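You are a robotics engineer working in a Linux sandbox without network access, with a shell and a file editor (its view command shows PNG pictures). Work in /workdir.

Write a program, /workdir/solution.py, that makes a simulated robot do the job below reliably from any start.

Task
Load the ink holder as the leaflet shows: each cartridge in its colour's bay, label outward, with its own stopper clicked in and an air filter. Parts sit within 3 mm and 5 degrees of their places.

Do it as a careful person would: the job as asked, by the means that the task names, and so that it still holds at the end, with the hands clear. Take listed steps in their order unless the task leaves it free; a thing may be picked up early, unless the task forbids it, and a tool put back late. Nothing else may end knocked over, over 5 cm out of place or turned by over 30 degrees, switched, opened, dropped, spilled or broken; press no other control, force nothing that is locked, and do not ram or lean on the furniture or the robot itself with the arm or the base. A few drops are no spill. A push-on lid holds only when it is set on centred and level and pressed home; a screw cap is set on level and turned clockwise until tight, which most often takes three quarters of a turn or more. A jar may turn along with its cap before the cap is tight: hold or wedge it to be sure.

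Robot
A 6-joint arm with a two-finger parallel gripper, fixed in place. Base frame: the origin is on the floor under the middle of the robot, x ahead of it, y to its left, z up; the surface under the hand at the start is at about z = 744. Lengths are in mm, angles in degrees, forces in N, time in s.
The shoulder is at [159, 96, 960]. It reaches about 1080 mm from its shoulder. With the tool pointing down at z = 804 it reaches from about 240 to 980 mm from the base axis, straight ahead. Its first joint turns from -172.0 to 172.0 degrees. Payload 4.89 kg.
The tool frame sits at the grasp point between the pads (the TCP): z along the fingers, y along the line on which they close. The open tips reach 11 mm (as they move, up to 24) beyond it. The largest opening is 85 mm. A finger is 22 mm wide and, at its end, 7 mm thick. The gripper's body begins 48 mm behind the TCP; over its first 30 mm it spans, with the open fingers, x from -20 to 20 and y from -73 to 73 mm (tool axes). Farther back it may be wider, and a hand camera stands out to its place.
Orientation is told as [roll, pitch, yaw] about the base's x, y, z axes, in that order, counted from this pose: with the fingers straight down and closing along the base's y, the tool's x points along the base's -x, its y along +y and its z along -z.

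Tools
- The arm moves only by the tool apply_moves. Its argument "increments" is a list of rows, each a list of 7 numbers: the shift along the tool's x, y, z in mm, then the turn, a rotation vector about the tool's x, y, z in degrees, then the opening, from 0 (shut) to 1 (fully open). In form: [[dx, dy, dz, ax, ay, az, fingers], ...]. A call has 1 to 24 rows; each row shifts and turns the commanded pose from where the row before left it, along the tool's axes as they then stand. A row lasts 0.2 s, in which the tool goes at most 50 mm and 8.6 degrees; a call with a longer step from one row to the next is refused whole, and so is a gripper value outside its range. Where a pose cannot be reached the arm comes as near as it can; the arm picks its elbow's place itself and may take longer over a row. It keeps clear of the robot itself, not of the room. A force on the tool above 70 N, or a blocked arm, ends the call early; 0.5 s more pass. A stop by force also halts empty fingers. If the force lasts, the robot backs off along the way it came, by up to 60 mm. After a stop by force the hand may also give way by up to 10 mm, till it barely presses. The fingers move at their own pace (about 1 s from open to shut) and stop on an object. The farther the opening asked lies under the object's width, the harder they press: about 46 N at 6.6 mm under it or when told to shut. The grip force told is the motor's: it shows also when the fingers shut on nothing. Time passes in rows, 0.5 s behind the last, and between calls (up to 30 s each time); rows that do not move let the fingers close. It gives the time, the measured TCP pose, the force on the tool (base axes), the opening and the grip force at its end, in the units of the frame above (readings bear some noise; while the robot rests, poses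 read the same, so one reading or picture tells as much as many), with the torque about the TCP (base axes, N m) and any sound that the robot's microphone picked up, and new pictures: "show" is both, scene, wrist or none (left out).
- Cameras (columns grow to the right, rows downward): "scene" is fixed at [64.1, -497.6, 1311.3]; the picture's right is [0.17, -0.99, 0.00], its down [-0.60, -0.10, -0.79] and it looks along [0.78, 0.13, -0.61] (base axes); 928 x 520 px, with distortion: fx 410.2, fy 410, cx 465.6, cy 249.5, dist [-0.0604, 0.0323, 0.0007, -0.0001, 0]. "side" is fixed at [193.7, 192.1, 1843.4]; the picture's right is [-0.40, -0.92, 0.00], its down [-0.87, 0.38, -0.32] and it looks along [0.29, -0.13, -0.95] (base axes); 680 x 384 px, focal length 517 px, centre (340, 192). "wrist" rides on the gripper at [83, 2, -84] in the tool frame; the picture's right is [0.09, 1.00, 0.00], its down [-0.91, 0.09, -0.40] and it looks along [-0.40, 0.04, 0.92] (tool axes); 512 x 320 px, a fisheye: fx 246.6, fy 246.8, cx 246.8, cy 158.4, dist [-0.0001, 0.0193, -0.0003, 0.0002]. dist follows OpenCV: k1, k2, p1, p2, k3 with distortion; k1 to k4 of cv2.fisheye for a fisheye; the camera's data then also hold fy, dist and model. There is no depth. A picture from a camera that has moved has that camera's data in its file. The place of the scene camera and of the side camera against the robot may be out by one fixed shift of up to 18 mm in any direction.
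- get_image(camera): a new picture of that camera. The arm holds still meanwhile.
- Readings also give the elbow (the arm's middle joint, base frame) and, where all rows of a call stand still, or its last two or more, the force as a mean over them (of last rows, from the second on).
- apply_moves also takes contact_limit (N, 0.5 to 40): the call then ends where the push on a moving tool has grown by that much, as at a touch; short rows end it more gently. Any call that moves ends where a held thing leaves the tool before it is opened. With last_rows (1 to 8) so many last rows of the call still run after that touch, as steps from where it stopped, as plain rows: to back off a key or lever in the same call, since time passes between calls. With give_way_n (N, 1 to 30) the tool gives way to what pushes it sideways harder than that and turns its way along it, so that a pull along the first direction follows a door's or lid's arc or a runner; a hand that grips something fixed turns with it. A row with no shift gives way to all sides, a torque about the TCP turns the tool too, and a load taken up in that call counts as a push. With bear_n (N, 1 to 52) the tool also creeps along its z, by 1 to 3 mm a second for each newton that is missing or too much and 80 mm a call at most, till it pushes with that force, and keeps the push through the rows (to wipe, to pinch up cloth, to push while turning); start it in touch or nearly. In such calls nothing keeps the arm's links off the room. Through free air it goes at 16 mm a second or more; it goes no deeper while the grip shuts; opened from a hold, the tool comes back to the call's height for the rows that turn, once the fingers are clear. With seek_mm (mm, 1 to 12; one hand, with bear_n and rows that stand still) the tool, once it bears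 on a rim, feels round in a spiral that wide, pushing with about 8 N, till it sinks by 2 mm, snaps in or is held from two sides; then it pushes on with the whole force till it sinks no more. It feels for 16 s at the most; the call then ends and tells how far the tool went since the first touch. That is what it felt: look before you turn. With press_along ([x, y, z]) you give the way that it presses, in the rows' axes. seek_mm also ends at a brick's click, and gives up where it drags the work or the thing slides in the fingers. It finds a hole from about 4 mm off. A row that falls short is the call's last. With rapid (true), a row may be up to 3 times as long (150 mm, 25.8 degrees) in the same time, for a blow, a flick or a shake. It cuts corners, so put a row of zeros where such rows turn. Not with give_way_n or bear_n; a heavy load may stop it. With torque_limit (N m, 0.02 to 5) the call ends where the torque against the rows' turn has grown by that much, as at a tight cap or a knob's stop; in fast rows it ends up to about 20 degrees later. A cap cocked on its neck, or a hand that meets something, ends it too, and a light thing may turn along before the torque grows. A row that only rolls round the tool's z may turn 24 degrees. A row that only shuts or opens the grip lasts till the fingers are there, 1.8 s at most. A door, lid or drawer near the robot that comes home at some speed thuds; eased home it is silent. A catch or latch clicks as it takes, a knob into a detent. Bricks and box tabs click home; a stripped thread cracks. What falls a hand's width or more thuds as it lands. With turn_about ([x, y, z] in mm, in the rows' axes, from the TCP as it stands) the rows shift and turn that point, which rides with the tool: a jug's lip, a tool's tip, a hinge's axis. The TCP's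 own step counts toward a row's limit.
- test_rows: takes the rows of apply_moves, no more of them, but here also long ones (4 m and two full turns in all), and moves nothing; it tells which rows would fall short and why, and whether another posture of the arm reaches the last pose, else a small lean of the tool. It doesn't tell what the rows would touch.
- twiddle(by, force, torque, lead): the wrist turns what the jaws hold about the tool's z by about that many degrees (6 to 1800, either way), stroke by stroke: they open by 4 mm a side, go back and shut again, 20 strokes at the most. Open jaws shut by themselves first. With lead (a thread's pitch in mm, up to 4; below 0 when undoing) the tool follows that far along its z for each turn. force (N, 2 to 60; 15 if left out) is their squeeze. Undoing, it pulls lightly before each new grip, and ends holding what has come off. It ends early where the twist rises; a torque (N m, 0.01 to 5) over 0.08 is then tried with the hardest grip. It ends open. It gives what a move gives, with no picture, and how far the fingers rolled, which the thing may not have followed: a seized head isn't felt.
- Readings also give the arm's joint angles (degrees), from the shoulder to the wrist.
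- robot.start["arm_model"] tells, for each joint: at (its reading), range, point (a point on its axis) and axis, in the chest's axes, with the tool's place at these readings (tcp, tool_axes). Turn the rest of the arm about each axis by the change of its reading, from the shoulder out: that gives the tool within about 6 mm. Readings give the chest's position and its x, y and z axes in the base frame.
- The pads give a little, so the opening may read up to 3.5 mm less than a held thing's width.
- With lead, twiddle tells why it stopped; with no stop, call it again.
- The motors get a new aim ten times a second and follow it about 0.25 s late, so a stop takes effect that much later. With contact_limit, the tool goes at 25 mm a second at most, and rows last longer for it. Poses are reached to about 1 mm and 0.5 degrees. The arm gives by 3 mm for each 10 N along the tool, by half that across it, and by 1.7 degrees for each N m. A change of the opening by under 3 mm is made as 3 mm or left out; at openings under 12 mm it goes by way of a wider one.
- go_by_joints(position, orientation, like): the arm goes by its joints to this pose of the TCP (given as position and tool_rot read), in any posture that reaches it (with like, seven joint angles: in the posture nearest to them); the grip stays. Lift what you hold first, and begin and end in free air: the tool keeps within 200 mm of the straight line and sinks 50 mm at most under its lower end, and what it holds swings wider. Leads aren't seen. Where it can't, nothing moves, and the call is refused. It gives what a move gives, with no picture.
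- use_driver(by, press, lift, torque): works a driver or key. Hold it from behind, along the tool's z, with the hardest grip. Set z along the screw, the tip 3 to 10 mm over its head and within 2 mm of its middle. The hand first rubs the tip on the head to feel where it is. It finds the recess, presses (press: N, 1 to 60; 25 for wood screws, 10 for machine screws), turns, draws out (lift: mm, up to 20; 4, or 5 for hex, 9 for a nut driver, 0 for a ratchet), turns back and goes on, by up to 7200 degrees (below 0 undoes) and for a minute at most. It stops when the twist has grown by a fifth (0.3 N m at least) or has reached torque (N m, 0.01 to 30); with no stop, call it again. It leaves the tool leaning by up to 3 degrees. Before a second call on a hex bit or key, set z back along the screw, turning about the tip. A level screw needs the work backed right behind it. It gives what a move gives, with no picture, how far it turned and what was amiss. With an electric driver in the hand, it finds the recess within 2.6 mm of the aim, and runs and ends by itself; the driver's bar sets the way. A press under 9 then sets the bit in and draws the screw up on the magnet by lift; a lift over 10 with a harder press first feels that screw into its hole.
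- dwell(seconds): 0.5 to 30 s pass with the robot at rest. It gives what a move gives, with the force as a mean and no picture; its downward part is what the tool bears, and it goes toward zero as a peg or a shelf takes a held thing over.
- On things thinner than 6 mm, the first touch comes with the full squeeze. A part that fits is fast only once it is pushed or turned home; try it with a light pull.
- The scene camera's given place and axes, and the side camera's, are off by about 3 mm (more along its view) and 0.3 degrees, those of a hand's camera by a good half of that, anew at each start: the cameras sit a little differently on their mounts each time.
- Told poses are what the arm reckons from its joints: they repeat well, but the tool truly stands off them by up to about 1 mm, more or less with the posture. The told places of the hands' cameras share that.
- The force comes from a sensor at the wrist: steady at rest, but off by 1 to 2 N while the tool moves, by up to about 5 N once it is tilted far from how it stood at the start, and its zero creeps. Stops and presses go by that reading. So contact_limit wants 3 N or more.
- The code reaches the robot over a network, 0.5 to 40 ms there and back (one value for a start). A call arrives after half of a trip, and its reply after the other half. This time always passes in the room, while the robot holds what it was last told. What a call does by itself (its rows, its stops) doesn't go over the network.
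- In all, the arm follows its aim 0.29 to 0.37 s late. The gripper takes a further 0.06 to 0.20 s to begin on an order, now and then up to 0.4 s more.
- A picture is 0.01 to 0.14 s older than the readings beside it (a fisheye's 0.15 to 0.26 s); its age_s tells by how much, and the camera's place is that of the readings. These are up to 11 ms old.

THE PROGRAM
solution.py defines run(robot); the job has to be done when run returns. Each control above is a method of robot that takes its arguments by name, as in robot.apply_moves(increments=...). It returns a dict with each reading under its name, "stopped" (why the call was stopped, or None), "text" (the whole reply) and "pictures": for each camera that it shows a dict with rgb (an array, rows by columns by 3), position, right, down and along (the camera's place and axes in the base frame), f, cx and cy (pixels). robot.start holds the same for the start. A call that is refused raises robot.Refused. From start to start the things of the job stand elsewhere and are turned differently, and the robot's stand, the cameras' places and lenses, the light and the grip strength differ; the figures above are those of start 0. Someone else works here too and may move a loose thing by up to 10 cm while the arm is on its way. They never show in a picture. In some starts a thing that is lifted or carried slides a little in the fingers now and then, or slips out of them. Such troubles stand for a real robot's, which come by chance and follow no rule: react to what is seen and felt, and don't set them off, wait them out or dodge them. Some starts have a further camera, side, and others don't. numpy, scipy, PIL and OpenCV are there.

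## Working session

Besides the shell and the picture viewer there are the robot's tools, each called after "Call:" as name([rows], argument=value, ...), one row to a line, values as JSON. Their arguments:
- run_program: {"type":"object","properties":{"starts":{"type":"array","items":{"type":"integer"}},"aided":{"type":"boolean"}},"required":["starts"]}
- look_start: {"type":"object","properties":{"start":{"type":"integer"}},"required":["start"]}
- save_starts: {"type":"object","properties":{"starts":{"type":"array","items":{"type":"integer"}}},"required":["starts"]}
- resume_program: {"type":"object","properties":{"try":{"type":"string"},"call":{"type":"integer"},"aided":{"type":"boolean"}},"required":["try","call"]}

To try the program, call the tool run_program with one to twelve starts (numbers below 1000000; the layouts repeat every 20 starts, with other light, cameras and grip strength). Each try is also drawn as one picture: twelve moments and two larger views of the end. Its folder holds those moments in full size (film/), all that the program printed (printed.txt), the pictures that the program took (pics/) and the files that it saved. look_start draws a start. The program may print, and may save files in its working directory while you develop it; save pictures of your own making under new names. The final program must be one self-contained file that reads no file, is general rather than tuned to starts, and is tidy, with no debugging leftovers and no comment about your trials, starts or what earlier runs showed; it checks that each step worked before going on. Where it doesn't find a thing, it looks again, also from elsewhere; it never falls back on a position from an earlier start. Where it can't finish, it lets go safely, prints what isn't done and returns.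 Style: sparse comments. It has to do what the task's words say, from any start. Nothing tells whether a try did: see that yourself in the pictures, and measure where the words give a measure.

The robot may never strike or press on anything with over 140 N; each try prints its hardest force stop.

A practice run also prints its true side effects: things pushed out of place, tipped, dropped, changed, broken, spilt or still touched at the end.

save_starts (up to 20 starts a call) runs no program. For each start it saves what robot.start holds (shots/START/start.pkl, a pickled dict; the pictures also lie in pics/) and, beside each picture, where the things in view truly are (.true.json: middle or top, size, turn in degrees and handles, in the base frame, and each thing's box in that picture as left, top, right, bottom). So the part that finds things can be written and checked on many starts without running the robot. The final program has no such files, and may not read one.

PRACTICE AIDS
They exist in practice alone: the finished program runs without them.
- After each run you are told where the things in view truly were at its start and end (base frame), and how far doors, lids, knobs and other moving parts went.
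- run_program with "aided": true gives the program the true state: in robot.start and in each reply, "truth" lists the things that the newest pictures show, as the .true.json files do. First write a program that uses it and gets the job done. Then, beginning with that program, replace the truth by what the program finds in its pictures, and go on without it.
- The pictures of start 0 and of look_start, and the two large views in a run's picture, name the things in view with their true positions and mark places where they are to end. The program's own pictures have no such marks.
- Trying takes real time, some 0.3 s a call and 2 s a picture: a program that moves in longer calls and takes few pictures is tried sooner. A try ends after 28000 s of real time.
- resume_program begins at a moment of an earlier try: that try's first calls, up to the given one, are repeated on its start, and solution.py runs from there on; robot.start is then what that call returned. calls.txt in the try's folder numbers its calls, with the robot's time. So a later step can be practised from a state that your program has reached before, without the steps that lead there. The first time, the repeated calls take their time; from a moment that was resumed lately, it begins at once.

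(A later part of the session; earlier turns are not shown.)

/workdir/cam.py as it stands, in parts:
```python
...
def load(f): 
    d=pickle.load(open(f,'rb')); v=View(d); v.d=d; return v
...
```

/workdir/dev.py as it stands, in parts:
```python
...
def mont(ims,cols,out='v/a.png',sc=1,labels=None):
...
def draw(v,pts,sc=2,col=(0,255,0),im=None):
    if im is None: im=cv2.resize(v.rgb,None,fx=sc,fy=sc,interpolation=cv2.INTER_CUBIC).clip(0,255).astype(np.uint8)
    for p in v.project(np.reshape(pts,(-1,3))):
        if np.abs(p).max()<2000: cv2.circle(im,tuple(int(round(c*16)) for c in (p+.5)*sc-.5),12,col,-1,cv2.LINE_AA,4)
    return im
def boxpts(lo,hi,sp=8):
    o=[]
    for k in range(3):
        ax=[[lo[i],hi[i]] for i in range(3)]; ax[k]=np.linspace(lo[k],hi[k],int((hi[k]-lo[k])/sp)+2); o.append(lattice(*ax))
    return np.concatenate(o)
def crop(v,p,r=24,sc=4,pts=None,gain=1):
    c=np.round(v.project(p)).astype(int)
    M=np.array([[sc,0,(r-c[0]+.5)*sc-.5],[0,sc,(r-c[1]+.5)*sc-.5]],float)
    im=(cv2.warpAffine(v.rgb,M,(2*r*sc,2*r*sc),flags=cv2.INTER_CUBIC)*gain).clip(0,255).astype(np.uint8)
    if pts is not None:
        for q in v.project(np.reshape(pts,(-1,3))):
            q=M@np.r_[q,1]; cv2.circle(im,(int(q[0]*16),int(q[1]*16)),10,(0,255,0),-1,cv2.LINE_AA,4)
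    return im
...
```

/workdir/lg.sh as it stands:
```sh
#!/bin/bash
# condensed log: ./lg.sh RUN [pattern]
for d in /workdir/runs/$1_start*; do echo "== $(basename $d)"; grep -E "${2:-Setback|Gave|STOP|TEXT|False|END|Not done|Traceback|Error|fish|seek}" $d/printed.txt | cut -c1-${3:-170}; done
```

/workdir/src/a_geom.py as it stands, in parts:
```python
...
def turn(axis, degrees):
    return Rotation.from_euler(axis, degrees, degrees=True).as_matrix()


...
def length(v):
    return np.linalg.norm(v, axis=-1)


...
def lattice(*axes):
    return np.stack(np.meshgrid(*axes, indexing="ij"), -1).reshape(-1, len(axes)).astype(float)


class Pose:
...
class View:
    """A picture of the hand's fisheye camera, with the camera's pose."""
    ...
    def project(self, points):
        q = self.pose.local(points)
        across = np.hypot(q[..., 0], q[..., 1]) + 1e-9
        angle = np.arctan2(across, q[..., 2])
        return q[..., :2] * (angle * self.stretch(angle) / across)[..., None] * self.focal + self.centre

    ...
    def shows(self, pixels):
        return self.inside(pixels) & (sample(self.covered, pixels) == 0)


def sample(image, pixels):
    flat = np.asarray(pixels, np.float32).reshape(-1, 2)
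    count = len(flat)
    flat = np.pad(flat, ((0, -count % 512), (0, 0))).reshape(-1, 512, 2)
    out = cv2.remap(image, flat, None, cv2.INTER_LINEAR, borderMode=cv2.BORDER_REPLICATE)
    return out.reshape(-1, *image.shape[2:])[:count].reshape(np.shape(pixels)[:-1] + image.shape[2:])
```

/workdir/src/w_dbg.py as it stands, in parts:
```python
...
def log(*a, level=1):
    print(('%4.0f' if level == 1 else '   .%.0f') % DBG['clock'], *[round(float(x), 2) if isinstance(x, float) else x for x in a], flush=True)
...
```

```bash
cd /workdir && ./lg.sh 021 'Setback|Gave|STOP|TEXT|False|END|Not done|Traceback|Error' 140 | awk '{if ($0!=p) print; p=$0}' | head -150
```

```text
== 021_start200
 516 STOP stopped in row 24: the held thing left the tool [-96.2 150.4 131.9] [0.1, -0.1, 41.7]
Setback: it slipped out of the fingers.
Gave up: row 1 steps farther than a row can; nothing moved.
 978 END calls 438 pics 99 real 985 cpu 61
Not done: filter for magenta, yellow, orange, grey; stopper for black, cyan, magenta, yellow, orange, grey.
== 021_start201
 168 STOP stopped in row 8: the held thing left the tool [ -70.2 -135.1   83.2] [-0.2, -0.1, 64.7]
Setback: it slipped out of the fingers.
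 290 STOP stopped in row 11: the held thing left the tool [103.5 213.2 133.5] [0.1, -0.3, 116.4]
Setback: it slipped out of the fingers.
 619 END calls 273 pics 107 real 706 cpu 122
Not done: cartridge for magenta, yellow, orange, grey; filter for black, cyan, magenta, yellow, orange, grey; stopper for black, cyan, magen
== 021_start202
 434 STOP stopped in row 2: it sank and bears again, or is held from two sides [   7.  -118.8  100.7] [0.9, 0.5, -2.0]
1872 STOP stopped in row 2: it sank and bears again, or is held from two sides [-23.2  34.7 124. ] [1.0, 73.5, 143.9]
Setback: the fingers did not close on it as planned.
1957 inspect False stopper yellow [ 113.5 -269.5    7.5] tilt 90 head -148 [-3.  1. 18.] yellow [ 50.7 -56.2  -0.7] 91
Gave up: row 1 steps farther than a row can; nothing moved.
1985 END calls 927 pics 187 real 1819 cpu 189
Not done: filter for grey; stopper for yellow, orange, grey.
== 021_start203
 171 STOP stopped in row 5: the held thing left the tool [-88.3 261.3 132.6] [0.1, 0.1, -18.3]
Setback: it slipped out of the fingers.
Setback: the fingers did not close on it as planned.
 869 inspect False filter None [-110.7  -82.4   18. ] tilt 0 head 180  air [ 2.4 30.6 -4.5] 129
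1372 take stopper magenta sq False lean 102 hold 4.0 [ 0.   3.9 19.2] -> [ 0.7  4.  19. ] left -1.4 open 34.5 w 20.2 28.5
1545 take stopper orange sq False lean 115 hold 0.8 [-6.2  0.  24.3] -> [-6.9  0.  24.6] left -0.6 open 22.5 w 14.4 28.2
1761 END calls 825 pics 156 real 1636 cpu 122
== 021_start206
 473 STOP stopped in row 20: the held thing left the tool [83.2 48.3 98.3] [-0.2, -0.1, 11.4]
Setback: it slipped out of the fingers.
 992 inspect False filter None [-114.6  -75.3   10.6] tilt 131 head 0  air [57.6  1.3 -0.2] 129
1554 take stopper black sq False lean 90 hold 4.0 [ 0.4 -3.9 17. ] -> [ 0.6 -3.6 17. ] left -1.1 open 34.5 w 20.0 55.6
1817 take stopper yellow sq False lean -78 hold 4.0 [-7.5 -3.8 18.9] -> [-8.2 -3.7 19.1] left -1.2 open 34.5 w 20.4 55.4
2019 END calls 925 pics 188 real 1870 cpu 196
Not done: filter for grey.
== 021_start207
 430 STOP stopped in row 5: the held thing left the tool [135.2 340.  131.7] [0.0, -0.1, -38.1]
Setback: it slipped out of the fingers.
1094 inspect False stopper black [-112.2 -366.1    7.5] tilt 90 head 7 [-6.  0. -0.] black [-21.   73.5  -0. ] 91
1125 take stopper cyan sq False lean -78 hold 4.0 [-0.  -3.7 19.2] -> [-0.5 -3.6 19.3] left -2.0 open 34.5 w 20.3 92.1
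Setback: the fingers met something.
1401 take stopper yellow sq False lean -65 hold 1.7 [-0.7  1.3 21.7] -> [-1.7  1.6 22.2] left -1.2 open 29.5 w 18.5 91.9
1405 STOP stopped in row 18: the held thing left the tool [ 82.6 -54.1 125.7] [-3.7, -15.6, -13.2]
1405 TEXT heard: thud
Setback: it slipped out of the fingers.
1797 STOP stopped in row 8: the held thing left the tool [-139.4 -241.9   72.5] [-11.4, -9.7, 47.4]
Setback: it slipped out of the fingers.
1838 take stopper yellow sq False lean 115 hold 3.7 [-6.2  0.9 24.3] -> [-6.4  1.1 24.3] left -1.8 open 35.0 w 0.0 81.7
Setback: the fingers did not close on it as planned.
1879 take stopper yellow sq False lean 115 hold 2.7 [-9.6 -0.  26. ] -> [-10.8  -0.2  26.5] left -0.5 open 23.0 w 0.0 82.0
Setback: the fingers did not close on it as planned.
2090 take stopper yellow sq False lean 115 hold 3.6 [-7.7  0.  25.1] -> [-7.9 -1.  25.2] left -1.4 open 29.0 w 14.8 91.2
3442 END calls 1491 pics 305 real 3064 cpu 459
Not done: stopper for grey.
== 021_start208
 274 STOP stopped in row 22: the held thing left the tool [107.5 177.  131.9] [0.2, -0.2, 10.9]
Setback: it slipped out of the fingers.
 610 END calls 262 pics 107 real 689 cpu 119
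Not done: cartridge for magenta, yellow, orange, grey; filter for black, cyan, magenta, yellow, orange, grey; stopper for black, cyan, magen
== 021_start210
 955 take stopper cyan sq False lean -78 hold 3.3 [-3.  -2.6 19.8] -> [-2.9 -3.1 19.7] left -1.8 open 35.5 w 21.6 48.2
1334 take stopper grey sq False lean 102 hold 4.0 [-1.   3.9 19.4] -> [-1.1  4.  19.4] left -1.7 open 34.5 w 19.9 48.1
1642 END calls 785 pics 129 real 1527 cpu 96
== 021_start211
 191 STOP stopped in row 4: the held thing left the tool [   5.3 -117.4   67.2] [-0.1, 0.0, 82.8]
 603 STOP stopped in row 3: the force on the tool passed its limit at 97 N (the readings are from after the stop) [  84.3 -122.    34. ] [-0
 603 take filter None sq False lean -65 hold 1.2 [-4.2 -1.  26.9] -> [-5.  -0.9 26.9] left -0.4 open 35.5 w 0.0 64.8
Setback: the fingers did not close on it as planned.
Setback: there is no room to grip a filter.
1875 take stopper magenta sq False lean 115 hold 4.0 [-5.8  3.2 20.6] -> [-5.3  2.9 21.9] left 1.3 open 35.5 w 28.4 81.4
1991 take stopper yellow sq False lean -78 hold 4.0 [-3.  -3.3 19.8] -> [-2.7 -3.6 19.7] left 0.7 open 35.0 w 20.3 81.7
2170 STOP stopped in row 14: the held thing left the tool [-103.1 -123.7   72.9] [24.7, -22.2, -61.1]
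Setback: it slipped out of the fingers.
2353 END calls 1037 pics 238 real 2220 cpu 331
Not done: filter for grey.
== 021_start212
Gave up: row 1 steps farther than a row can; nothing moved.
 268 END calls 122 pics 38 real 295 cpu 24
Not done: cartridge for black, cyan, magenta, yellow, orange, grey; filter for black, cyan, magenta, yellow, orange, grey; stopper for black
== 021_start213
Setback: the cartridge did not reach its bay's floor.
 878 STOP stopped in row 2: it sank and bears again, or is held from two sides [  6.6  25.3 125.2] [0.4, -72.6, 4.3]
1129 take stopper black sq False lean 102 hold 4.0 [ 0.4  3.7 19.1] -> [-0.1  3.  19.2] left -1.5 open 34.5 w 20.4 50.0
1604 END calls 802 pics 126 real 1534 cpu 68
== 021_start215
 209 STOP stopped in row 18: the held thing left the tool [-140.5   75.1   69.6] [0.1, -0.3, -4.6]
Setback: it slipped out of the fingers.
 603 take filter None sq False lean 102 hold 4.0 [-3.   2.4 17.1] -> [-2.7  2.  18.9] left 1.8 open 45.0 w 20.4 78.8
Setback: it has slid in the fingers.
1038 take stopper cyan sq False lean -78 hold 3.6 [-2.2 -0.7 19.6] -> [-2.  -1.1 19.6] left -1.1 open 34.5 w 14.8 78.4
Setback: the stopper did not go home.
1149 inspect False stopper cyan [ -8.   70.8 113. ] tilt 0 head 0 [-3. -9. -4.]
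1425 take stopper grey sq False lean 90 hold 4.0 [-2.5  4.  17. ] -> [-1.9  3.4 17. ] left -1.3 open 34.0 w 19.9 78.5
1843 END calls 874 pics 139 real 1701 cpu 96
```

```bash
cd /workdir && for s in 200 202 212; do echo == $s; grep -v '^   \.' runs/021_start$s/printed.txt | tail -8 | cut -c1-220; tail -8 runs/021_start$s/calls.txt | cut -c1-400; done; ls runs/021_start212
```

```text
== 200
 911 take filter None sq True lean 90 hold 4.5 [ 0.   0.  16.4] -> [ 0.7 -0.5 17. ] left 0.7 open 33.0 w 18.4 85.7
 929 put down [-116.3 -124.2   26.5] left 0.5 18.4
 959 inspect True filter None [-113.2 -125.2    9.5] tilt 90 head 150  air [-0.5 -0.7  0. ] 91
 972 take filter None sq True lean -72 hold 4.4 [-2.   0.  18.8] -> [-1.6 -0.  18.7] left -1.3 open 33.0 w 18.8 85.6
Gave up: row 1 steps farther than a row can; nothing moved.
Gave up: row 1 steps farther than a row can; nothing moved.
 978 END calls 438 pics 99 real 985 cpu 61
Not done: filter for magenta, yellow, orange, grey; stopper for black, cyan, magenta, yellow, orange, grey.
431 958.7 s apply_moves
432 961.4 s apply_moves
433 964.9 s apply_moves
434 967.4 s apply_moves
435 969.9 s apply_moves
436 972.0 s apply_moves
437 976.1 s apply_moves
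438 977.5 s apply_moves
== 202
Setback: the fingers did not close on it as planned.
1957 inspect False stopper yellow [ 113.5 -269.5    7.5] tilt 90 head -148 [-3.  1. 18.] yellow [ 50.7 -56.2  -0.7] 91
1967 inspect True stopper orange [-145.2 -303.9    7.5] tilt 90 head 148 [-3.  7.  9.]
1978 take stopper orange sq True lean -72 hold 3.1 [-3.   0.  21.3] -> [-3.3  0.2 21.4] left -1.1 open 29.0 w 14.8 56.4
Gave up: row 1 steps farther than a row can; nothing moved.
Gave up: row 1 steps farther than a row can; nothing moved.
1985 END calls 927 pics 187 real 1819 cpu 189
Not done: filter for grey; stopper for yellow, orange, grey.
920 1966.6 s apply_moves
921 1969.5 s apply_moves
922 1971.7 s apply_moves
923 1974.1 s apply_moves
924 1976.4 s apply_moves
925 1978.2 s apply_moves
926 1982.8 s apply_moves
927 1985.1 s apply_moves
== 212
 190 inspect True stopper magenta [-133.7   78.1    7.5] tilt 90 head 87 [-4. 12. -6.] magenta [-0.   0.8  0.2] 91
 210 fish left 0.1 [ 0.  -0.2  0.5] [ 0.  -0.2  0.5] 0.0
 230 inspect True cartridge black [109.9 423.4  95. ] tilt 0 head 136  black [0.1 0.5 0.2] 0
 246 take cartridge black sq True lean -15 hold 3.7 [ 0.   0.  -6.1] -> [-0.8 -0.  -6. ] left 0.3 open 42.0 w 28.1 72.4
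Gave up: row 1 steps farther than a row can; nothing moved.
 260 put down [-142.3  150.    89.4] left 28.4 28.1
 268 END calls 122 pics 38 real 295 cpu 24
Not done: cartridge for black, cyan, magenta, yellow, orange, grey; filter for black, cyan, magenta, yellow, orange, grey; stopper for black, cyan, magenta, yellow, orange, grey.
115 248.4 s apply_moves
116 250.1 s apply_moves
117 255.6 s apply_moves
118 259.6 s apply_moves
119 261.0 s apply_moves
120 262.6 s apply_moves
121 263.9 s apply_moves
122 268.1 s apply_moves
V.pkl
calls.txt
film
film.png
pics
printed.txt
solution.py
```

```bash
cd /workdir && grep -v '^   \.' runs/021_start211/printed.txt | awk '$1>560 && $1<1500 || /Setback/' | grep -E 'inspect|take|put down|search|Setback|STOP' | cut -c1-200 | head -50
```

```text
 576 inspect True filter None [  75.2 -109.2    9.5] tilt 90 head -103  air [ 0.4  0.4 -0.5] 91
 603 STOP stopped in row 3: the force on the tool passed its limit at 97 N (the readings are from after the stop) [  84.3 -122.    34. ] [-0.2, -25.1, 120.5]
 603 take filter None sq False lean -65 hold 1.2 [-4.2 -1.  26.9] -> [-5.  -0.9 26.9] left -0.4 open 35.5 w 0.0 64.8
Setback: the fingers did not close on it as planned.
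 631 inspect True filter None [ 62.  -93.1   9.5] tilt 90 head -61  air [-0.5 -0.2 -0.5] 91
Setback: there is no room to grip a filter.
 655 inspect True filter None [ 62.1 -93.7   9.5] tilt 90 head -61  air [-0.6  0.4 -0.5] 91
Setback: there is no room to grip a filter.
 671 inspect True filter None [  78.7 -166.8   18. ] tilt 0 head -180  air [-0.5  0.2 -0.5] 0
 684 take filter None sq True lean 0 hold 2.8 [ 0.   0.  20.7] -> [-0.2 -0.5 20.7] left -0.0 open 33.0 w 18.8 81.8
 742 inspect True filter None [-85.   1.  18.] tilt 0 head 0  air [ 0.3  0.4 -0.5] 0
 756 take filter None sq True lean 0 hold 2.8 [ 0.   0.  20.7] -> [ 0.1  0.  21. ] left 0.3 open 33.0 w 18.8 81.8
 803 inspect True filter None [-212.1 -110.    18. ] tilt 0 head 0  air [-0.4  0.5 -0.5] 0
 815 take filter None sq True lean 0 hold 2.8 [ 0.   0.  20.7] -> [-0.2  0.7 20.5] left -0.2 open 33.0 w 18.8 81.5
 873 inspect True filter None [ 143.7 -309.6   18. ] tilt 0 head 0  air [-0.1  0.8 -0.5] 0
 888 take filter None sq True lean 20 hold 2.8 [ 6.   0.  20.7] -> [ 5.6  0.1 20.8] left -0.0 open 33.0 w 18.8 81.7
 944 inspect True filter None [ -85.  -410.4   18. ] tilt 0 head 180  air [-0.1 -0.1 -0.5] 0
 956 take filter None sq True lean 0 hold 2.8 [ 0.   0.  20.7] -> [-0.4  0.  21.2] left 0.5 open 33.0 w 18.8 81.9
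1018 inspect True filter None [ 62.2 -93.7   9.5] tilt 90 head -60  air [-0.7  0.4 -0.5] 91
Setback: there is no room to grip a filter.
1100 search [('s', 'magenta', 144, -76, 11, 90), ('s', 'black', -118, -350, 8, 90), ('s', 'orange', -130, -274, 8, 90), ('s', 'yellow', 69, 10, 8, 90), ('s', 'cyan', 113, -420, 8, 98), ('s', 'grey', -
1147 inspect True filter None [ 62.1 -93.7   9.5] tilt 90 head -61  air [-0.7  0.3 -0.5] 91
Setback: there is no room to grip a filter.
1167 inspect True filter None [ 62.2 -93.8   9.5] tilt 90 head -60  air [-0.7  0.5 -0.5] 91
Setback: there is no room to grip a filter.
1187 inspect True filter None [ 62.  -93.5   9.5] tilt 90 head -61  air [-0.6  0.1 -0.5] 91
Setback: there is no room to grip a filter.
1207 inspect True filter None [ 62.2 -93.5   9.5] tilt 90 head -60  air [-0.7  0.2 -0.5] 91
Setback: there is no room to grip a filter.
1288 search [('s', 'orange', -130, -274, 8, 90), ('s', 'black', -118, -350, 8, 90), ('s', 'magenta', 143, -75, 11, 90), ('s', 'yellow', 69, 10, 8, 90), ('s', 'cyan', 113, -421, 8, 90), ('f', None, 62,
1336 inspect True filter None [ 62.  -93.5   9.5] tilt 90 head -60  air [-0.5  0.2 -0.5] 91
Setback: there is no room to grip a filter.
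1356 inspect True filter None [ 62.1 -93.5   9.5] tilt 90 head -60  air [-0.6  0.2 -0.5] 91
Setback: there is no room to grip a filter.
1377 inspect True filter None [ 62.  -93.6   9.5] tilt 90 head -60  air [-0.5  0.3 -0.5] 91
Setback: there is no room to grip a filter.
1397 inspect True filter None [ 62.1 -93.8   9.5] tilt 90 head -60  air [-0.6  0.4 -0.5] 91
Setback: there is no room to grip a filter.
1480 search [('s', 'magenta', 143, -75, 11, 101), ('s', 'orange', -130, -274, 8, 90), ('s', 'black', -118, -350, 8, 90), ('s', 'cyan', 113, -421, 8, 90), ('s', 'yellow', 69, 10, 8, 90), ('f', None, 62
Setback: there is no room to grip a filter.
Setback: there is no room to grip a filter.
Setback: there is no room to grip a filter.
Setback: there is no room to grip a filter.
Setback: it slipped out of the fingers.
```

```bash
cd /workdir && cat >> dev.py <<'EOF'
def loadV(run,t0=0,t1=1e9):
    import os
    d=f'/workdir/runs/{run}'; out=[]
    files=sorted(glob.glob(d+'/pics/*_wrist.png'),key=lambda f:int(os.path.basename(f).split('_')[0]))
    L=pickle.load(open(d+'/V.pkl','rb')); files=files[len(files)-len(L):] if len(files)>=len(L) else None
    for k,e in enumerate(L):
        if not t0<=e['clock']<=t1: continue
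        f=files[k] if files else d+'/pics/%03d_wrist.png'%e['call']
        if not os.path.exists(f): continue
        v=View(dict(e['pic'],rgb=cv2.imread(f)[:,:,::-1]),Pose(*e['tool']),Pose(*e['mount']),e['w']); v.clock=e['clock']; v.call=e['call']; v.truth=e['truth']; v.mount=Pose(*e['mount']); v.base=Pose(*e['base']); v.file=f; out.append(v)
    return out
EOF
ls runs/021_start211/pics | wc -l; ls runs/021_start211/pics | head -5; cat t4.py | head -40
export OMP_NUM_THREADS=1; python -c "
from dev import *
V=loadV('021_start211',560,660); print([(v.clock,v.call,v.file[-16:]) for v in V])
mont([crop(v,np.array([75,-109,9.]),60,3) for v in V[:6]],3)
"
```

```text
482
000_scene.json
000_scene.png
000_side.json
000_side.png
000_wrist.json
from dev import *
np.set_printoptions(precision=1)
class FakeRobot: pass
def world(s):
    r=FakeRobot(); r.start=pickle.load(open(f'shots/{s%20}/start.pkl','rb')); job=Job(r)
    c=pickle.load(open('data/cal.pkl','rb'))[s%20]; job.arm.work_in(Pose(*c[:2]))
    V=loadD(f'data/C{s}.pkl'); S=[v for v in V if v.tag=='survey']; job.arm.mount=V[0].mount
    def sv(): job.scout.surveys+=1; return S
    job.scout.survey=sv; job.scout.search(); return job
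if __name__=='__main__':
  for s in map(int,sys.argv[1:]):
    job=world(s); P=job.planner; room=job.room
    for kind in job.fitted:
      for k,t in enumerate(sorted([t for t in room.things if t.kind==kind],key=lambda t:COLOURS.index(t.colour) if t.colour else 0)):
        k=COLOURS.index(t.colour) if t.colour else k%6
        goal=np.array([BAY_X,BAY_Y[k],SEATED_Z])+(0 if kind=='cartridge' else np.array([PORT_X[kind],0,SHAPES[kind].half]))
        t0=time.time(); v=room.vantage(t.pose.p,t,[]); t1=time.time(); g=P.grasp_to_insert(t,0,goal,2.5); mode='ins'
        if g is None: g=P.grasp_to_shift(t,0); mode='SHIFT'
        if g is None: print(kind,t.colour,t.pose.p,'NONE',time.time()-t1)
        else:
            e=P.insertion(t,g,goal) if mode=='ins' else P.setting(t,g); t2=time.time()
            R=room.route(g.tool,e,np.r_[room.hand(g.width),g.in_hand(t.points)],room.boxes(t),True)
            f=lambda T:'yaw %4.0f lean %3.0f'%(swing_and_yaw(T.R)[1],heading([-T.R[2,2],-T.R[2,0]]))
            print(kind[:4],t.colour,'tilt %.0f'%t.tilt,mode,g.square,f(g.tool),'->',f(e),'w',g.width,g.opening,'hold %.1f entry %.1f'%(g.hold,g.overhang(t,e.R)),g.in_hand.p,'zmax %.0f'%max(p.p[2] for p in R),'t %.1f %.1f %.1f'%(t1-t0,t2-t1,time.time()-t2))
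        t.pose=Pose(goal)
[(560.3, 265, 'cs/306_wrist.png'), (565.3, 268, 'cs/309_wrist.png'), (569.0, 270, 'cs/311_wrist.png'), (576.4, 273, 'cs/315_wrist.png'), (615.5, 285, 'cs/328_wrist.png'), (619.2, 287, 'cs/330_wrist.png'), (626.6, 290, 'cs/333_wrist.png'), (630.9, 292, 'cs/335_wrist.png'), (644.6, 296, 'cs/340_wrist.png'), (648.3, 298, 'cs/342_wrist.png'), (655.4, 301, 'cs/345_wrist.png')]
```

View /workdir/v/a.png

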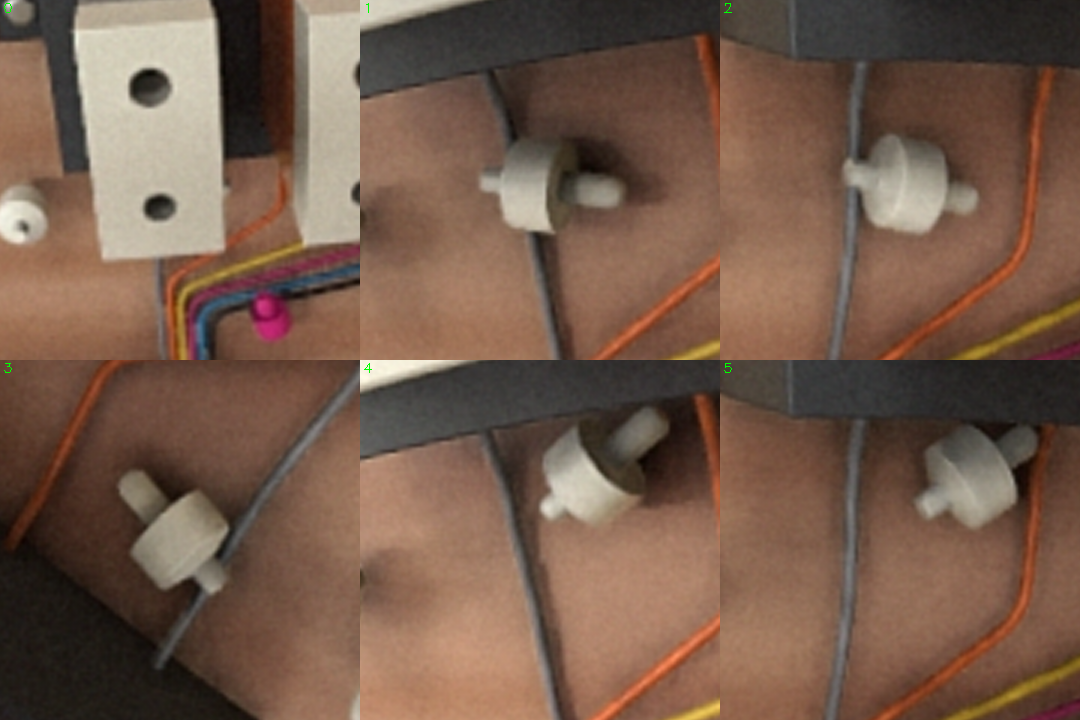

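```bash
cd /workdir && f(){ grep -v '^   \.' runs/021_start$1/printed.txt | awk -v a=$2 -v b=$3 '{if ($1+0>0) t=$1+0; if (t>a && t<b) print}' | grep -E "${4:-.}" | cut -c1-${5:-170}; }; echo 202; f 202 900 1500 'inspect|take|put down|Setback|STOP|DONE' | tail -24; echo 213; f 213 150 420 | grep -B7 -A8 'floor' ; echo 215; f 215 600 700;  f 215 1060 1260
```

```text
202
1048 inspect True filter None [-114.3   99.8    9.5] tilt 90 head -1  air [ 0.5  0.3 -0.7] 91
1061 take filter None sq True lean 90 hold 4.5 [ 0.   0.  16.4] -> [ 0.8  0.2 16.8] left 0.4 open 33.0 w 18.9 56.4
1068 put down [-113.4  100.    26.3] left 0.8 18.9
1082 inspect True filter None [-113.9   99.5    9.5] tilt 90 head 2  air [ 0.2 -0.3 -0.7] 91
1095 take filter None sq True lean 90 hold 4.5 [ 0.   0.  16.4] -> [ 0.2  0.4 16.7] left 0.3 open 33.0 w 18.9 56.8
1102 put down [-114.   100.    26.2] left 0.6 18.9
1117 inspect True filter None [-114.1  100.5    9.5] tilt 90 head -1  air [ 0.3 -0.5 -0.7] 91
1130 take filter None sq True lean 90 hold 4.5 [ 0.   0.  16.4] -> [-0.1  0.3 17. ] left 0.6 open 33.0 w 18.5 56.7
1137 put down [-114.3  100.    26.5] left 0.5 18.5
1152 inspect True filter None [-113.9  100.3    9.5] tilt 90 head 1  air [ 0.1 -0.2 -0.7] 91
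1166 take filter None sq True lean 90 hold 4.5 [ 0.   0.  16.4] -> [-0.  -0.6 15.7] left -0.7 open 33.0 w 18.5 56.5
1172 put down [-114.2  100.    25.4] left 0.6 18.5
1295 inspect True filter None [-114.3   99.3    9.5] tilt 90 head -2  air [ 0.6 -0.3 -0.7] 91
1309 take filter None sq True lean 90 hold 4.5 [ 0.   0.  16.4] -> [ 0.6 -0.4 16.3] left -0.1 open 33.0 w 18.5 57.4
1315 put down [-113.6  100.    25.8] left 0.5 18.5
1329 inspect True filter None [-114.5   99.8    9.5] tilt 90 head 2  air [ 0.7 -0.6 -0.7] 91
1343 take filter None sq True lean 90 hold 4.5 [ 0.   0.  16.4] -> [ 0.4 -0.6 16.8] left 0.4 open 33.0 w 18.9 56.3
1350 put down [-113.8  100.    26.3] left 0.6 18.9
1365 inspect True filter None [-114.4  100.     9.5] tilt 90 head -1  air [ 0.6  0.1 -0.7] 91
1378 take filter None sq True lean 90 hold 4.5 [ 0.   0.  16.4] -> [-0.2 -0.1 17. ] left 0.6 open 33.0 w 18.5 57.1
1385 put down [-114.4  100.    26.5] left 0.7 18.5
1400 inspect True filter None [-113.7  100.     9.5] tilt 90 head -1  air [-0.1  0.1 -0.7] 91
1414 take filter None sq True lean 90 hold 4.5 [ 0.   0.  16.4] -> [ 0.4  0.1 16.2] left -0.2 open 33.0 w 18.5 56.7
1420 put down [-113.8  100.    25.7] left 0.5 18.5
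213
215
 603 take filter None sq False lean 102 hold 4.0 [-3.   2.4 17.1] -> [-2.7  2.  18.9] left 1.8 open 45.0 w 20.4 78.8
 614 put down [-119.     5.1   27.4] left 2.2 20.4
 631 inspect True filter None [-116.7    1.1   10.1] tilt 99 head -90 
 648 take filter None sq True lean -69 hold 3.7 [-2.  -0.  20.4] -> [-2.1 -0.6 20.5] left -0.8 open 33.0 w 18.8 78.7
 655   grip 0.35 [-0.   0.   3.8] [-0. -0.  0.] 18.5 true [-2.4 -0.6  3.3] 8
Setback: it has slid in the fingers.
 667 put down [-125.3    0.    27.8] left 3.4 18.5
 682 inspect True filter None [-110.    -0.2   10.7] tilt 90 head 178 
 695 take filter None sq True lean -72 hold 4.5 [-2.  -0.  17.5] -> [-1.8 -0.1 17.5] left -0.7 open 33.0 w 18.8 78.3
1061 inspect True stopper cyan [-127.1   78.8    7.5] tilt 90 head 135 [-3. -9. -4.]
1073 take stopper cyan sq True lean -72 hold 3.1 [-3.   0.  21.3] -> [-2.3 -0.5 21.2] left -0.4 open 29.0 w 14.8 78.8
1083   grip 0.57 [0. 0. 0.] [-0. -0. -0.] 14.8 true [ 1.  -0.2 -0.1] 1
1088   feel 3 left 2.9 of 4.7 [-0.4  0.2  2.9] [-0.2  0.9 -0.5] 14.8
1105   seek [-1.4 -0.4  0.2] [-1.4  0.1  7.3]
1106   feel 6 left 0.8 of 4.7 [-1.4  0.2  0.8] [2.  1.8 5.3] 14.8
1108   plug left 0.8 [0.5 0.8 0.1] 145.0
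1126   press touch -1.3 end -7.9 [0.6 0.1 1.1] []
Setback: the stopper did not go home.
1149 inspect False stopper cyan [ -8.   70.8 113. ] tilt 0 head 0 [-3. -9. -4.]
1163 inspect True stopper magenta [ 126.1 -363.3    7.5] tilt 90 head 169 [-2. 11. -6.] magenta [-0.5  0.1  1.5] 91
1178 take stopper magenta sq True lean -69 hold 2.8 [-2.   0.  21.6] -> [-1.6  0.3 21.5] left -1.0 open 29.0 w 14.8 78.8
1191   grip 0.54 [ 0. -0. -0.] [ 0. -0. -0.] 14.8 true [ 1.2 -0.1  0.3] 1
1196   feel 3 left 0.4 of 4.2 [ 0.1 -0.3  0.4] [0.3 0.  2.4] 14.8
1197   plug left 0.3 [0.4 0.3 0.9] 145.0
1226   press touch 1.0 end -0.7 [-11.6   0.5  54.2] ['heard: snap']
1227 DONE stopper magenta
1242 inspect True stopper yellow [ -15.3 -201.9    7.5] tilt 90 head -82 [-2.  1. 12.] yellow [ 0.5 -1.2  1.5] 91
1258 take stopper yellow sq True lean -90 hold 3.8 [ 4.  -0.  17.2] -> [ 4.   0.1 17.2] left -0.7 open 29.0 w 14.8 78.2
```

```bash
cd /workdir && cat > sl.sh <<'EOF'
#!/bin/bash
# slice of a log: ./sl.sh RUN START T0 T1 [pattern] [width]
f=/workdir/runs/$1_start$2/log.txt; [ -f $f ] || f=/workdir/runs/$1_start$2/printed.txt
grep -v '^   \.' $f | awk -v a=$3 -v b=$4 '{if ($1+0>0) t=$1+0; if (t>a && t<b) print}' | grep -E "${5:-.}" | cut -c1-${6:-170}
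EOF
chmod +x sl.sh
grep -v '^   \.' runs/021_start213/printed.txt | grep -B8 -A6 "bay's floor" | cut -c1-170; echo; grep -h -E 'feel 3|plug left|press touch' runs/021_start*/printed.txt | awk '/feel 3/{f=$5" "$7} /plug left/{p=$4} /press touch/{print f, p, $4, $6, $NF}' | awk '$2<9' | tr '\n' '|' | sed "s/snap'\]/S/g"; echo; ./sl.sh 021 215 1500 1900 'search|cyan'
```

```text
 574 DONE cartridge orange
 582 inspect True cartridge grey [ 84.6 190.8  95. ] tilt 0 head 105  grey [ 0.4  0.3 -0.3] 0
 592 take cartridge grey sq True lean 0 hold 3.7 [ 0.   0.  -6.1] -> [ 0.1 -0.1 -6.1] left -0.0 open 42.0 w 28.1 49.7
 601   grip 0.87 [-0.3  0.   0.5] [-0.  -0.1 -0. ] 28.1 true [-0.2  0.1  0.4] 0
 605   feel 3 left 27.9 of 33.7 [-0.5  0.1 27.9] [ 0.1  0.8 -0.8] 28.1
 609   seat left 4.7 [1.4 0.7 1. ]
 634 put down [-114.8  200.    89.4] left 5.0 28.1
 658 fish left 0.7 [0.3 0.9 1. ] [0.3 0.9 1. ] 0.0
Setback: the cartridge did not reach its bay's floor.
 672 inspect True cartridge grey [-114.   200.1   95.1] tilt 0 head 0  grey [ 0.1  0.2 -0.4] 0
 681 take cartridge grey sq True lean 0 hold 3.7 [ 0.   0.  -6.1] -> [ 0.1  0.2 -6.1] left 0.0 open 42.0 w 28.1 49.9
 690   grip 0.93 [-0.4 -0.1  6.8] [-0. -0. -0.] 28.1 true [0.1 0.2 6.9] 0
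 694   feel 3 left 28.3 of 33.7 [ 0.1 -0.2 28.3] [ 0.   0.4 -0.9] 28.1
 698   seat left -0.5 [-0.8  0.4  3.7]
 707 inspect True cartridge grey [   5.6 -117.3  107. ] tilt 0 head 0  grey [-0.3  0.  -0.3] 0

2.6 8.5 -0.7 -0.4 -1.0 []|-0.5 5.5 -0.5 0.7 -0.8 S|-0.5 4.8 -0.6 0.8 -0.7 S|5.0 5.4 -0.5 0.6 -0.6 S|2.1 7.7 -0.7 3.1 -0.8 []|1.7 7.0 -0.5 -0.5 -0.8 []|-0.1 5.6 -0.6 0.7 -0.6 S|-0.2 4.8 -0.2 0.6 -0.7 S|-0.2 5.5 -0.6 0.6 -0.8 S|-0.2 5.4 -1.0 0.7 -0.5 S|-0.8 5.2 -0.9 0.5 -0.5 S|-0.4 4.8 -0.7 0.5 -0.4 S|2.0 7.7 -0.2 -0.4 -0.9 []|0.1 5.3 0.1 1.0 -0.3 S|5.7 5.5 0.0 1.0 -0.1 S|0.3 6.0 0.3 0.8 -0.7 S|0.2 5.5 0.1 1.0 -0.6 S|0.0 5.5 0.0 1.0 -0.7 S|0.3 6.1 0.4 1.1 -0.5 S|3.4 8.2 -0.6 4.3 -1.3 []|-0.0 4.7 -0.4 0.5 -1.4 S|-0.0 5.1 -0.7 0.5 -1.6 S|-0.8 4.9 -0.9 0.4 -1.4 S|-0.5 4.9 -0.6 0.4 -1.4 S|0.7 5.8 -0.6 0.3 -1.4 S|0.0 5.2 -0.8 0.6 -0.9 S|0.0 4.9 -0.3 0.6 -1.1 S|-0.4 6.0 -0.7 0.6 -1.2 S|-0.4 4.9 -0.8 0.6 -0.9 S|0.2 5.1 -0.8 0.5 -1.0 S|-0.4 5.2 -0.5 0.7 -1.2 S|-0.2 5.6 -0.8 0.2 -1.6 S|0.0 5.6 -0.7 0.7 -1.2 S|-0.5 5.3 -0.8 0.3 -1.6 S|-0.4 5.5 -0.7 0.6 -1.4 S|-0.5 5.4 -0.9 0.5 -1.3 S|-0.1 4.9 -1.0 0.3 -1.2 S|5.6 7.3 0.3 4.4 -1.0 []|0.3 5.5 -0.5 0.9 -1.3 S|-0.1 5.6 -0.4 0.4 -1.0 S|-0.4 5.5 -0.5 0.8 -1.1 S|-0.1 5.9 -0.5 0.6 -1.1 S|-0.3 5.4 -0.3 0.7 -1.0 S|-0.5 5.0 -0.5 0.7 -0.9 S|3.7 7.7 1.3 6.4 -0.8 []|2.9 4.7 0.8 -1.3 -7.9 []|0.4 4.2 0.3 1.0 -0.7 S|0.8 4.8 0.7 1.2 -0.5 S|0.8 5.1 0.6 1.1 -0.4 S|0.6 6.0 0.6 1.1 -0.6 S|0.6 4.9 0.4 1.4 -0.7 S|0.4 5.3 0.3 1.4 -0.7 S|
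1590 search [('s', 'cyan', 185, 111, 9, 180), ('s', 'black', -74, 144, 6, 180)]
1743 inspect True stopper cyan [185.2 111.5   6. ] tilt 180 head 0 [-5. -8. -4.] cyan [-0.1 -0.3  1. ] 180
1758 take stopper cyan sq True lean -160 hold 2.2 [ 0.  -0.  22.3] -> [-0.   0.4 22.3] left -1.0 open 29.0 w 14.8 79.1
1790 inspect True stopper cyan [-111.2  174.4    7.5] tilt 90 head -31 [-3. -9. -4.] cyan [ 0.5 -0.4  1.5] 91
1801 take stopper cyan sq True lean 72 hold 3.1 [ 3.  -0.  21.3] -> [ 2.9 -0.3 21.3] left -0.8 open 29.0 w 14.8 78.3
1838 DONE stopper cyan
```

```bash
cd /workdir && ./sl.sh 021 207 1300 2200 'yellow|Setback|STOP' 190; cat > /tmp/p.py <<'EOF'
from dev import *
V=loadV('021_start207',1310,1395); print([(v.clock) for v in V])
W=loadV('021_start207',1800,1870)
def y(v): return [t['centre'] for t in v.truth if 'yellow' in t['name'] and 'stopper' in t['name']]
mont([crop(v,y(v)[0],55,2) for v in V+W if y(v)][:10],5)
EOF
OMP_NUM_THREADS=1 PYTHONPATH=. python /tmp/p.py
```

```text
1345 inspect True stopper yellow [170.6 -59.    7.5] tilt 90 head 82 [-2.  1. 13.] yellow [-0.1  1.3 -1. ] 91
Setback: the fingers met something.
1378 inspect True stopper yellow [170.5 -59.1   7.5] tilt 90 head 83 [-2.  1. 13.] yellow [-0.1  1.4 -1. ] 91
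1401 take stopper yellow sq False lean -65 hold 1.7 [-0.7  1.3 21.7] -> [-1.7  1.6 22.2] left -1.2 open 29.5 w 18.5 91.9
1405 STOP stopped in row 18: the held thing left the tool [ 82.6 -54.1 125.7] [-3.7, -15.6, -13.2]
Setback: it slipped out of the fingers.
1739 search [('s', 'black', -140, -294, 8, 90), ('s', 'yellow', 57, 102, 8, 81), ('s', 'grey', -106, -102, 8, 90)]
1797 STOP stopped in row 8: the held thing left the tool [-139.4 -241.9   72.5] [-11.4, -9.7, 47.4]
Setback: it slipped out of the fingers.
1813 inspect True stopper yellow [ 56.3 101.7   7.5] tilt 90 head -125 [-6.  2. 15.]
1838 take stopper yellow sq False lean 115 hold 3.7 [-6.2  0.9 24.3] -> [-6.4  1.1 24.3] left -1.8 open 35.0 w 0.0 81.7
Setback: the fingers did not close on it as planned.
1856 inspect True stopper yellow [ 53.8 102.7   7.5] tilt 90 head -158 [-5.  2. 13.]
1879 take stopper yellow sq False lean 115 hold 2.7 [-9.6 -0.  26. ] -> [-10.8  -0.2  26.5] left -0.5 open 23.0 w 0.0 82.0
Setback: the fingers did not close on it as planned.
1900 inspect True stopper yellow [ 52.5 102.3   7.5] tilt 90 head -177 [-6.  2. 13.]
1921 take stopper yellow sq True lean 111 hold 1.4 [-6.   0.  23.2] -> [-5.5  0.2 24.5] left 1.4 open 29.0 w 0.0 65.8
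Setback: the fingers did not close on it as planned.
2064 inspect True stopper yellow [ 53.  105.2   7.5] tilt 90 head -172 [-6.  2. 13.]
2090 take stopper yellow sq False lean 115 hold 3.6 [-7.7  0.  25.1] -> [-7.9 -1.  25.2] left -1.4 open 29.0 w 14.8 91.2Traceback (most recent call last):
  File "/tmp/p.py", line 1, in <module>
    from dev import *
  File "/workdir/dev.py", line 2, in <module>
    for f in sorted(glob.glob('/workdir/src/[a-w]_*.py')): exec(compile(open(f).read(),f,'exec'))
                                                           ~~~~^^^^^^^^^^^^^^^^^^^^^^^^^^^^^^^^^^
  File "/workdir/src/a_geom.py", line 5, in <module>
    import cv2
ModuleNotFoundError: No module named 'cv2'
```

View /workdir/v/a.png

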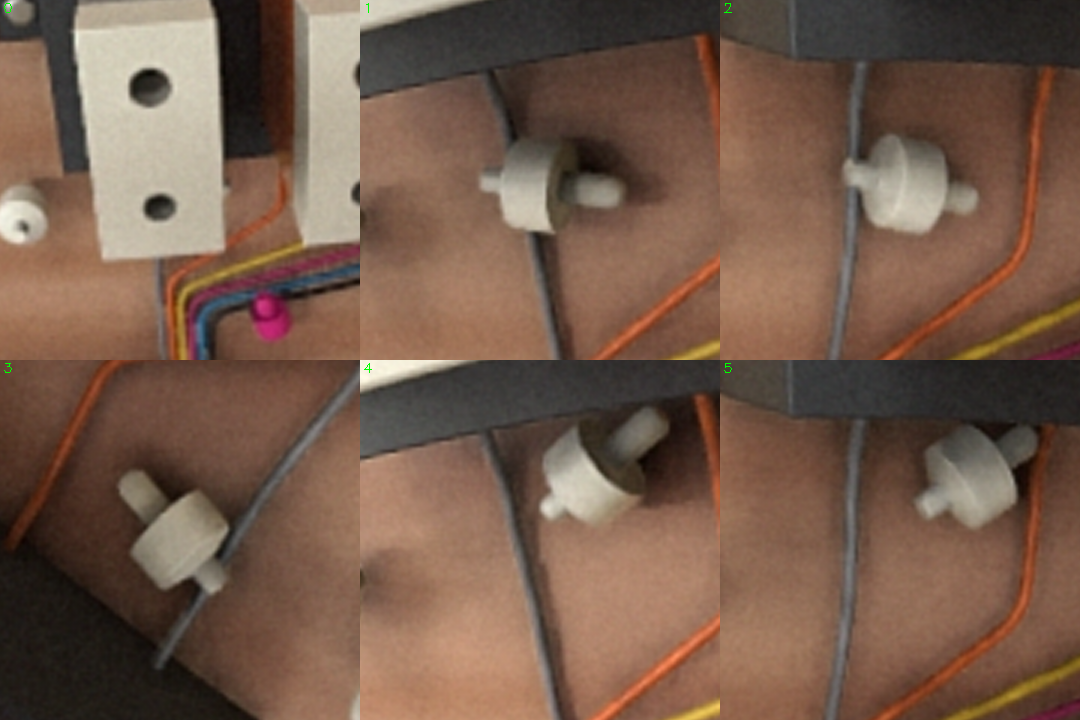

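```bash
cd /workdir && OMP_NUM_THREADS=1 python - < /tmp/p.py
```

```text
[1335.4, 1345.0, 1368.0, 1377.6]
```

View /workdir/v/a.png

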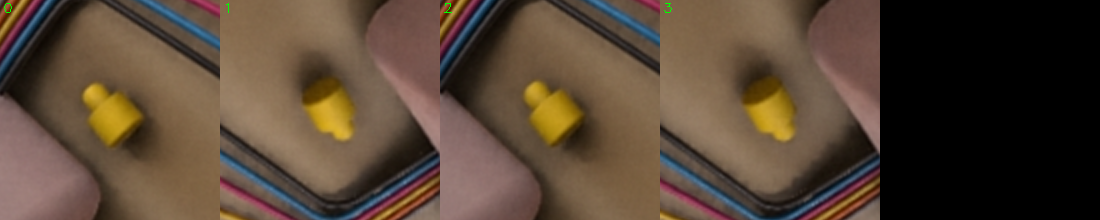

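```bash
cd /workdir && OMP_NUM_THREADS=1 python - <<'EOF'
from dev import *
V=loadV('021_start207',1330,1350)
P=np.r_[boxpts([194,-425,0],[450,-45,147]),boxpts([180,-352,0],[194,-119,30])]
mont([draw(v,P,1) for v in V],2)
for v in V: print(v.tool.p)
EOF
grep -A12 '^1345' runs/021_start207/printed.txt | cut -c1-150 | head; awk '$2>1345 && $2<1366' runs/021_start207/calls.txt
```

```text
[154.13  39.89  70.58]
[114.8  -34.54  71.38]
1345 inspect True stopper yellow [170.6 -59.    7.5] tilt 90 head 82 [-2.  1. 13.] yellow [-0.1  1.3 -1. ] 91
Setback: the fingers met something.
   .1378   fit stopper 0.74 [-0.1 -0.1  0. ]
1378 inspect True stopper yellow [170.5 -59.1   7.5] tilt 90 head 83 [-2.  1. 13.] yellow [-0.1  1.4 -1. ] 91
1401 take stopper yellow sq False lean -65 hold 1.7 [-0.7  1.3 21.7] -> [-1.7  1.6 22.2] left -1.2 open 29.5 w 18.5 91.9
1405 STOP stopped in row 18: the held thing left the tool [ 82.6 -54.1 125.7] [-3.7, -15.6, -13.2]
1405 TEXT heard: thud
Setback: it slipped out of the fingers.
   .1419   fit stopper 0.68 [-0.4  0.1  0. ]
1419 inspect True stopper orange [  85.3 -151.     7.5] tilt 90 head -47 [-3.  7.  9.]
630 1350.9 s apply_moves
631 1355.1 s apply_moves
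632 1357.6 s apply_moves
633 1359.2 s apply_moves
634 1361.3 s apply_moves
635 1365.3 s apply_moves
```

View /workdir/v/a.png

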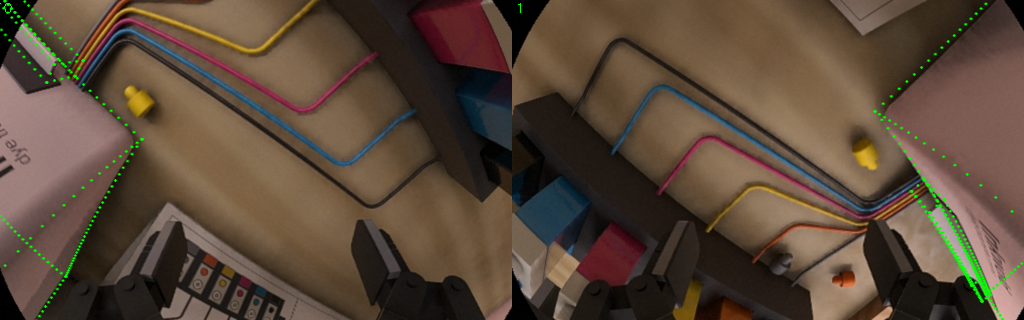

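```bash
cd /workdir && OMP_NUM_THREADS=1 python - <<'EOF'
from dev import *
import re
ims=[]
for s in (200,201,202,203,206,207,208,210,211,212,213,215):
    V=loadV(f'021_start{s}',30,130)
    l=[x for x in open(f'runs/021_start{s}/printed.txt') if 'leaflet' in x][0]; p=np.array(re.findall(r'-?[\d.]+',l.split('leaflet')[1]),float)
    F=Pose(p,turn('y',24))
    g=F(lattice([0],np.arange(205,-205,-1.3),np.arange(300,0,-1.3)).reshape(316,-1,3).swapaxes(0,1))
    v=max(V,key=lambda v:v.shows(v.project(g[::10,::10])).mean()-length(v.pose.p-F([0,0,150]))/1500)
    a=sample(v.rgb,v.project(g))
    g=lattice(np.arange(-24,-48,-1.),np.arange(158,-158,-1.),[46]).reshape(24,316,3); v=min(V,key=lambda v:length(v.pose.p-[-120,0,300]))
    ims.append(np.r_[a,sample(v.rgb,v.project(g))])
mont(ims,4)
EOF
```

```text
(no output)
```

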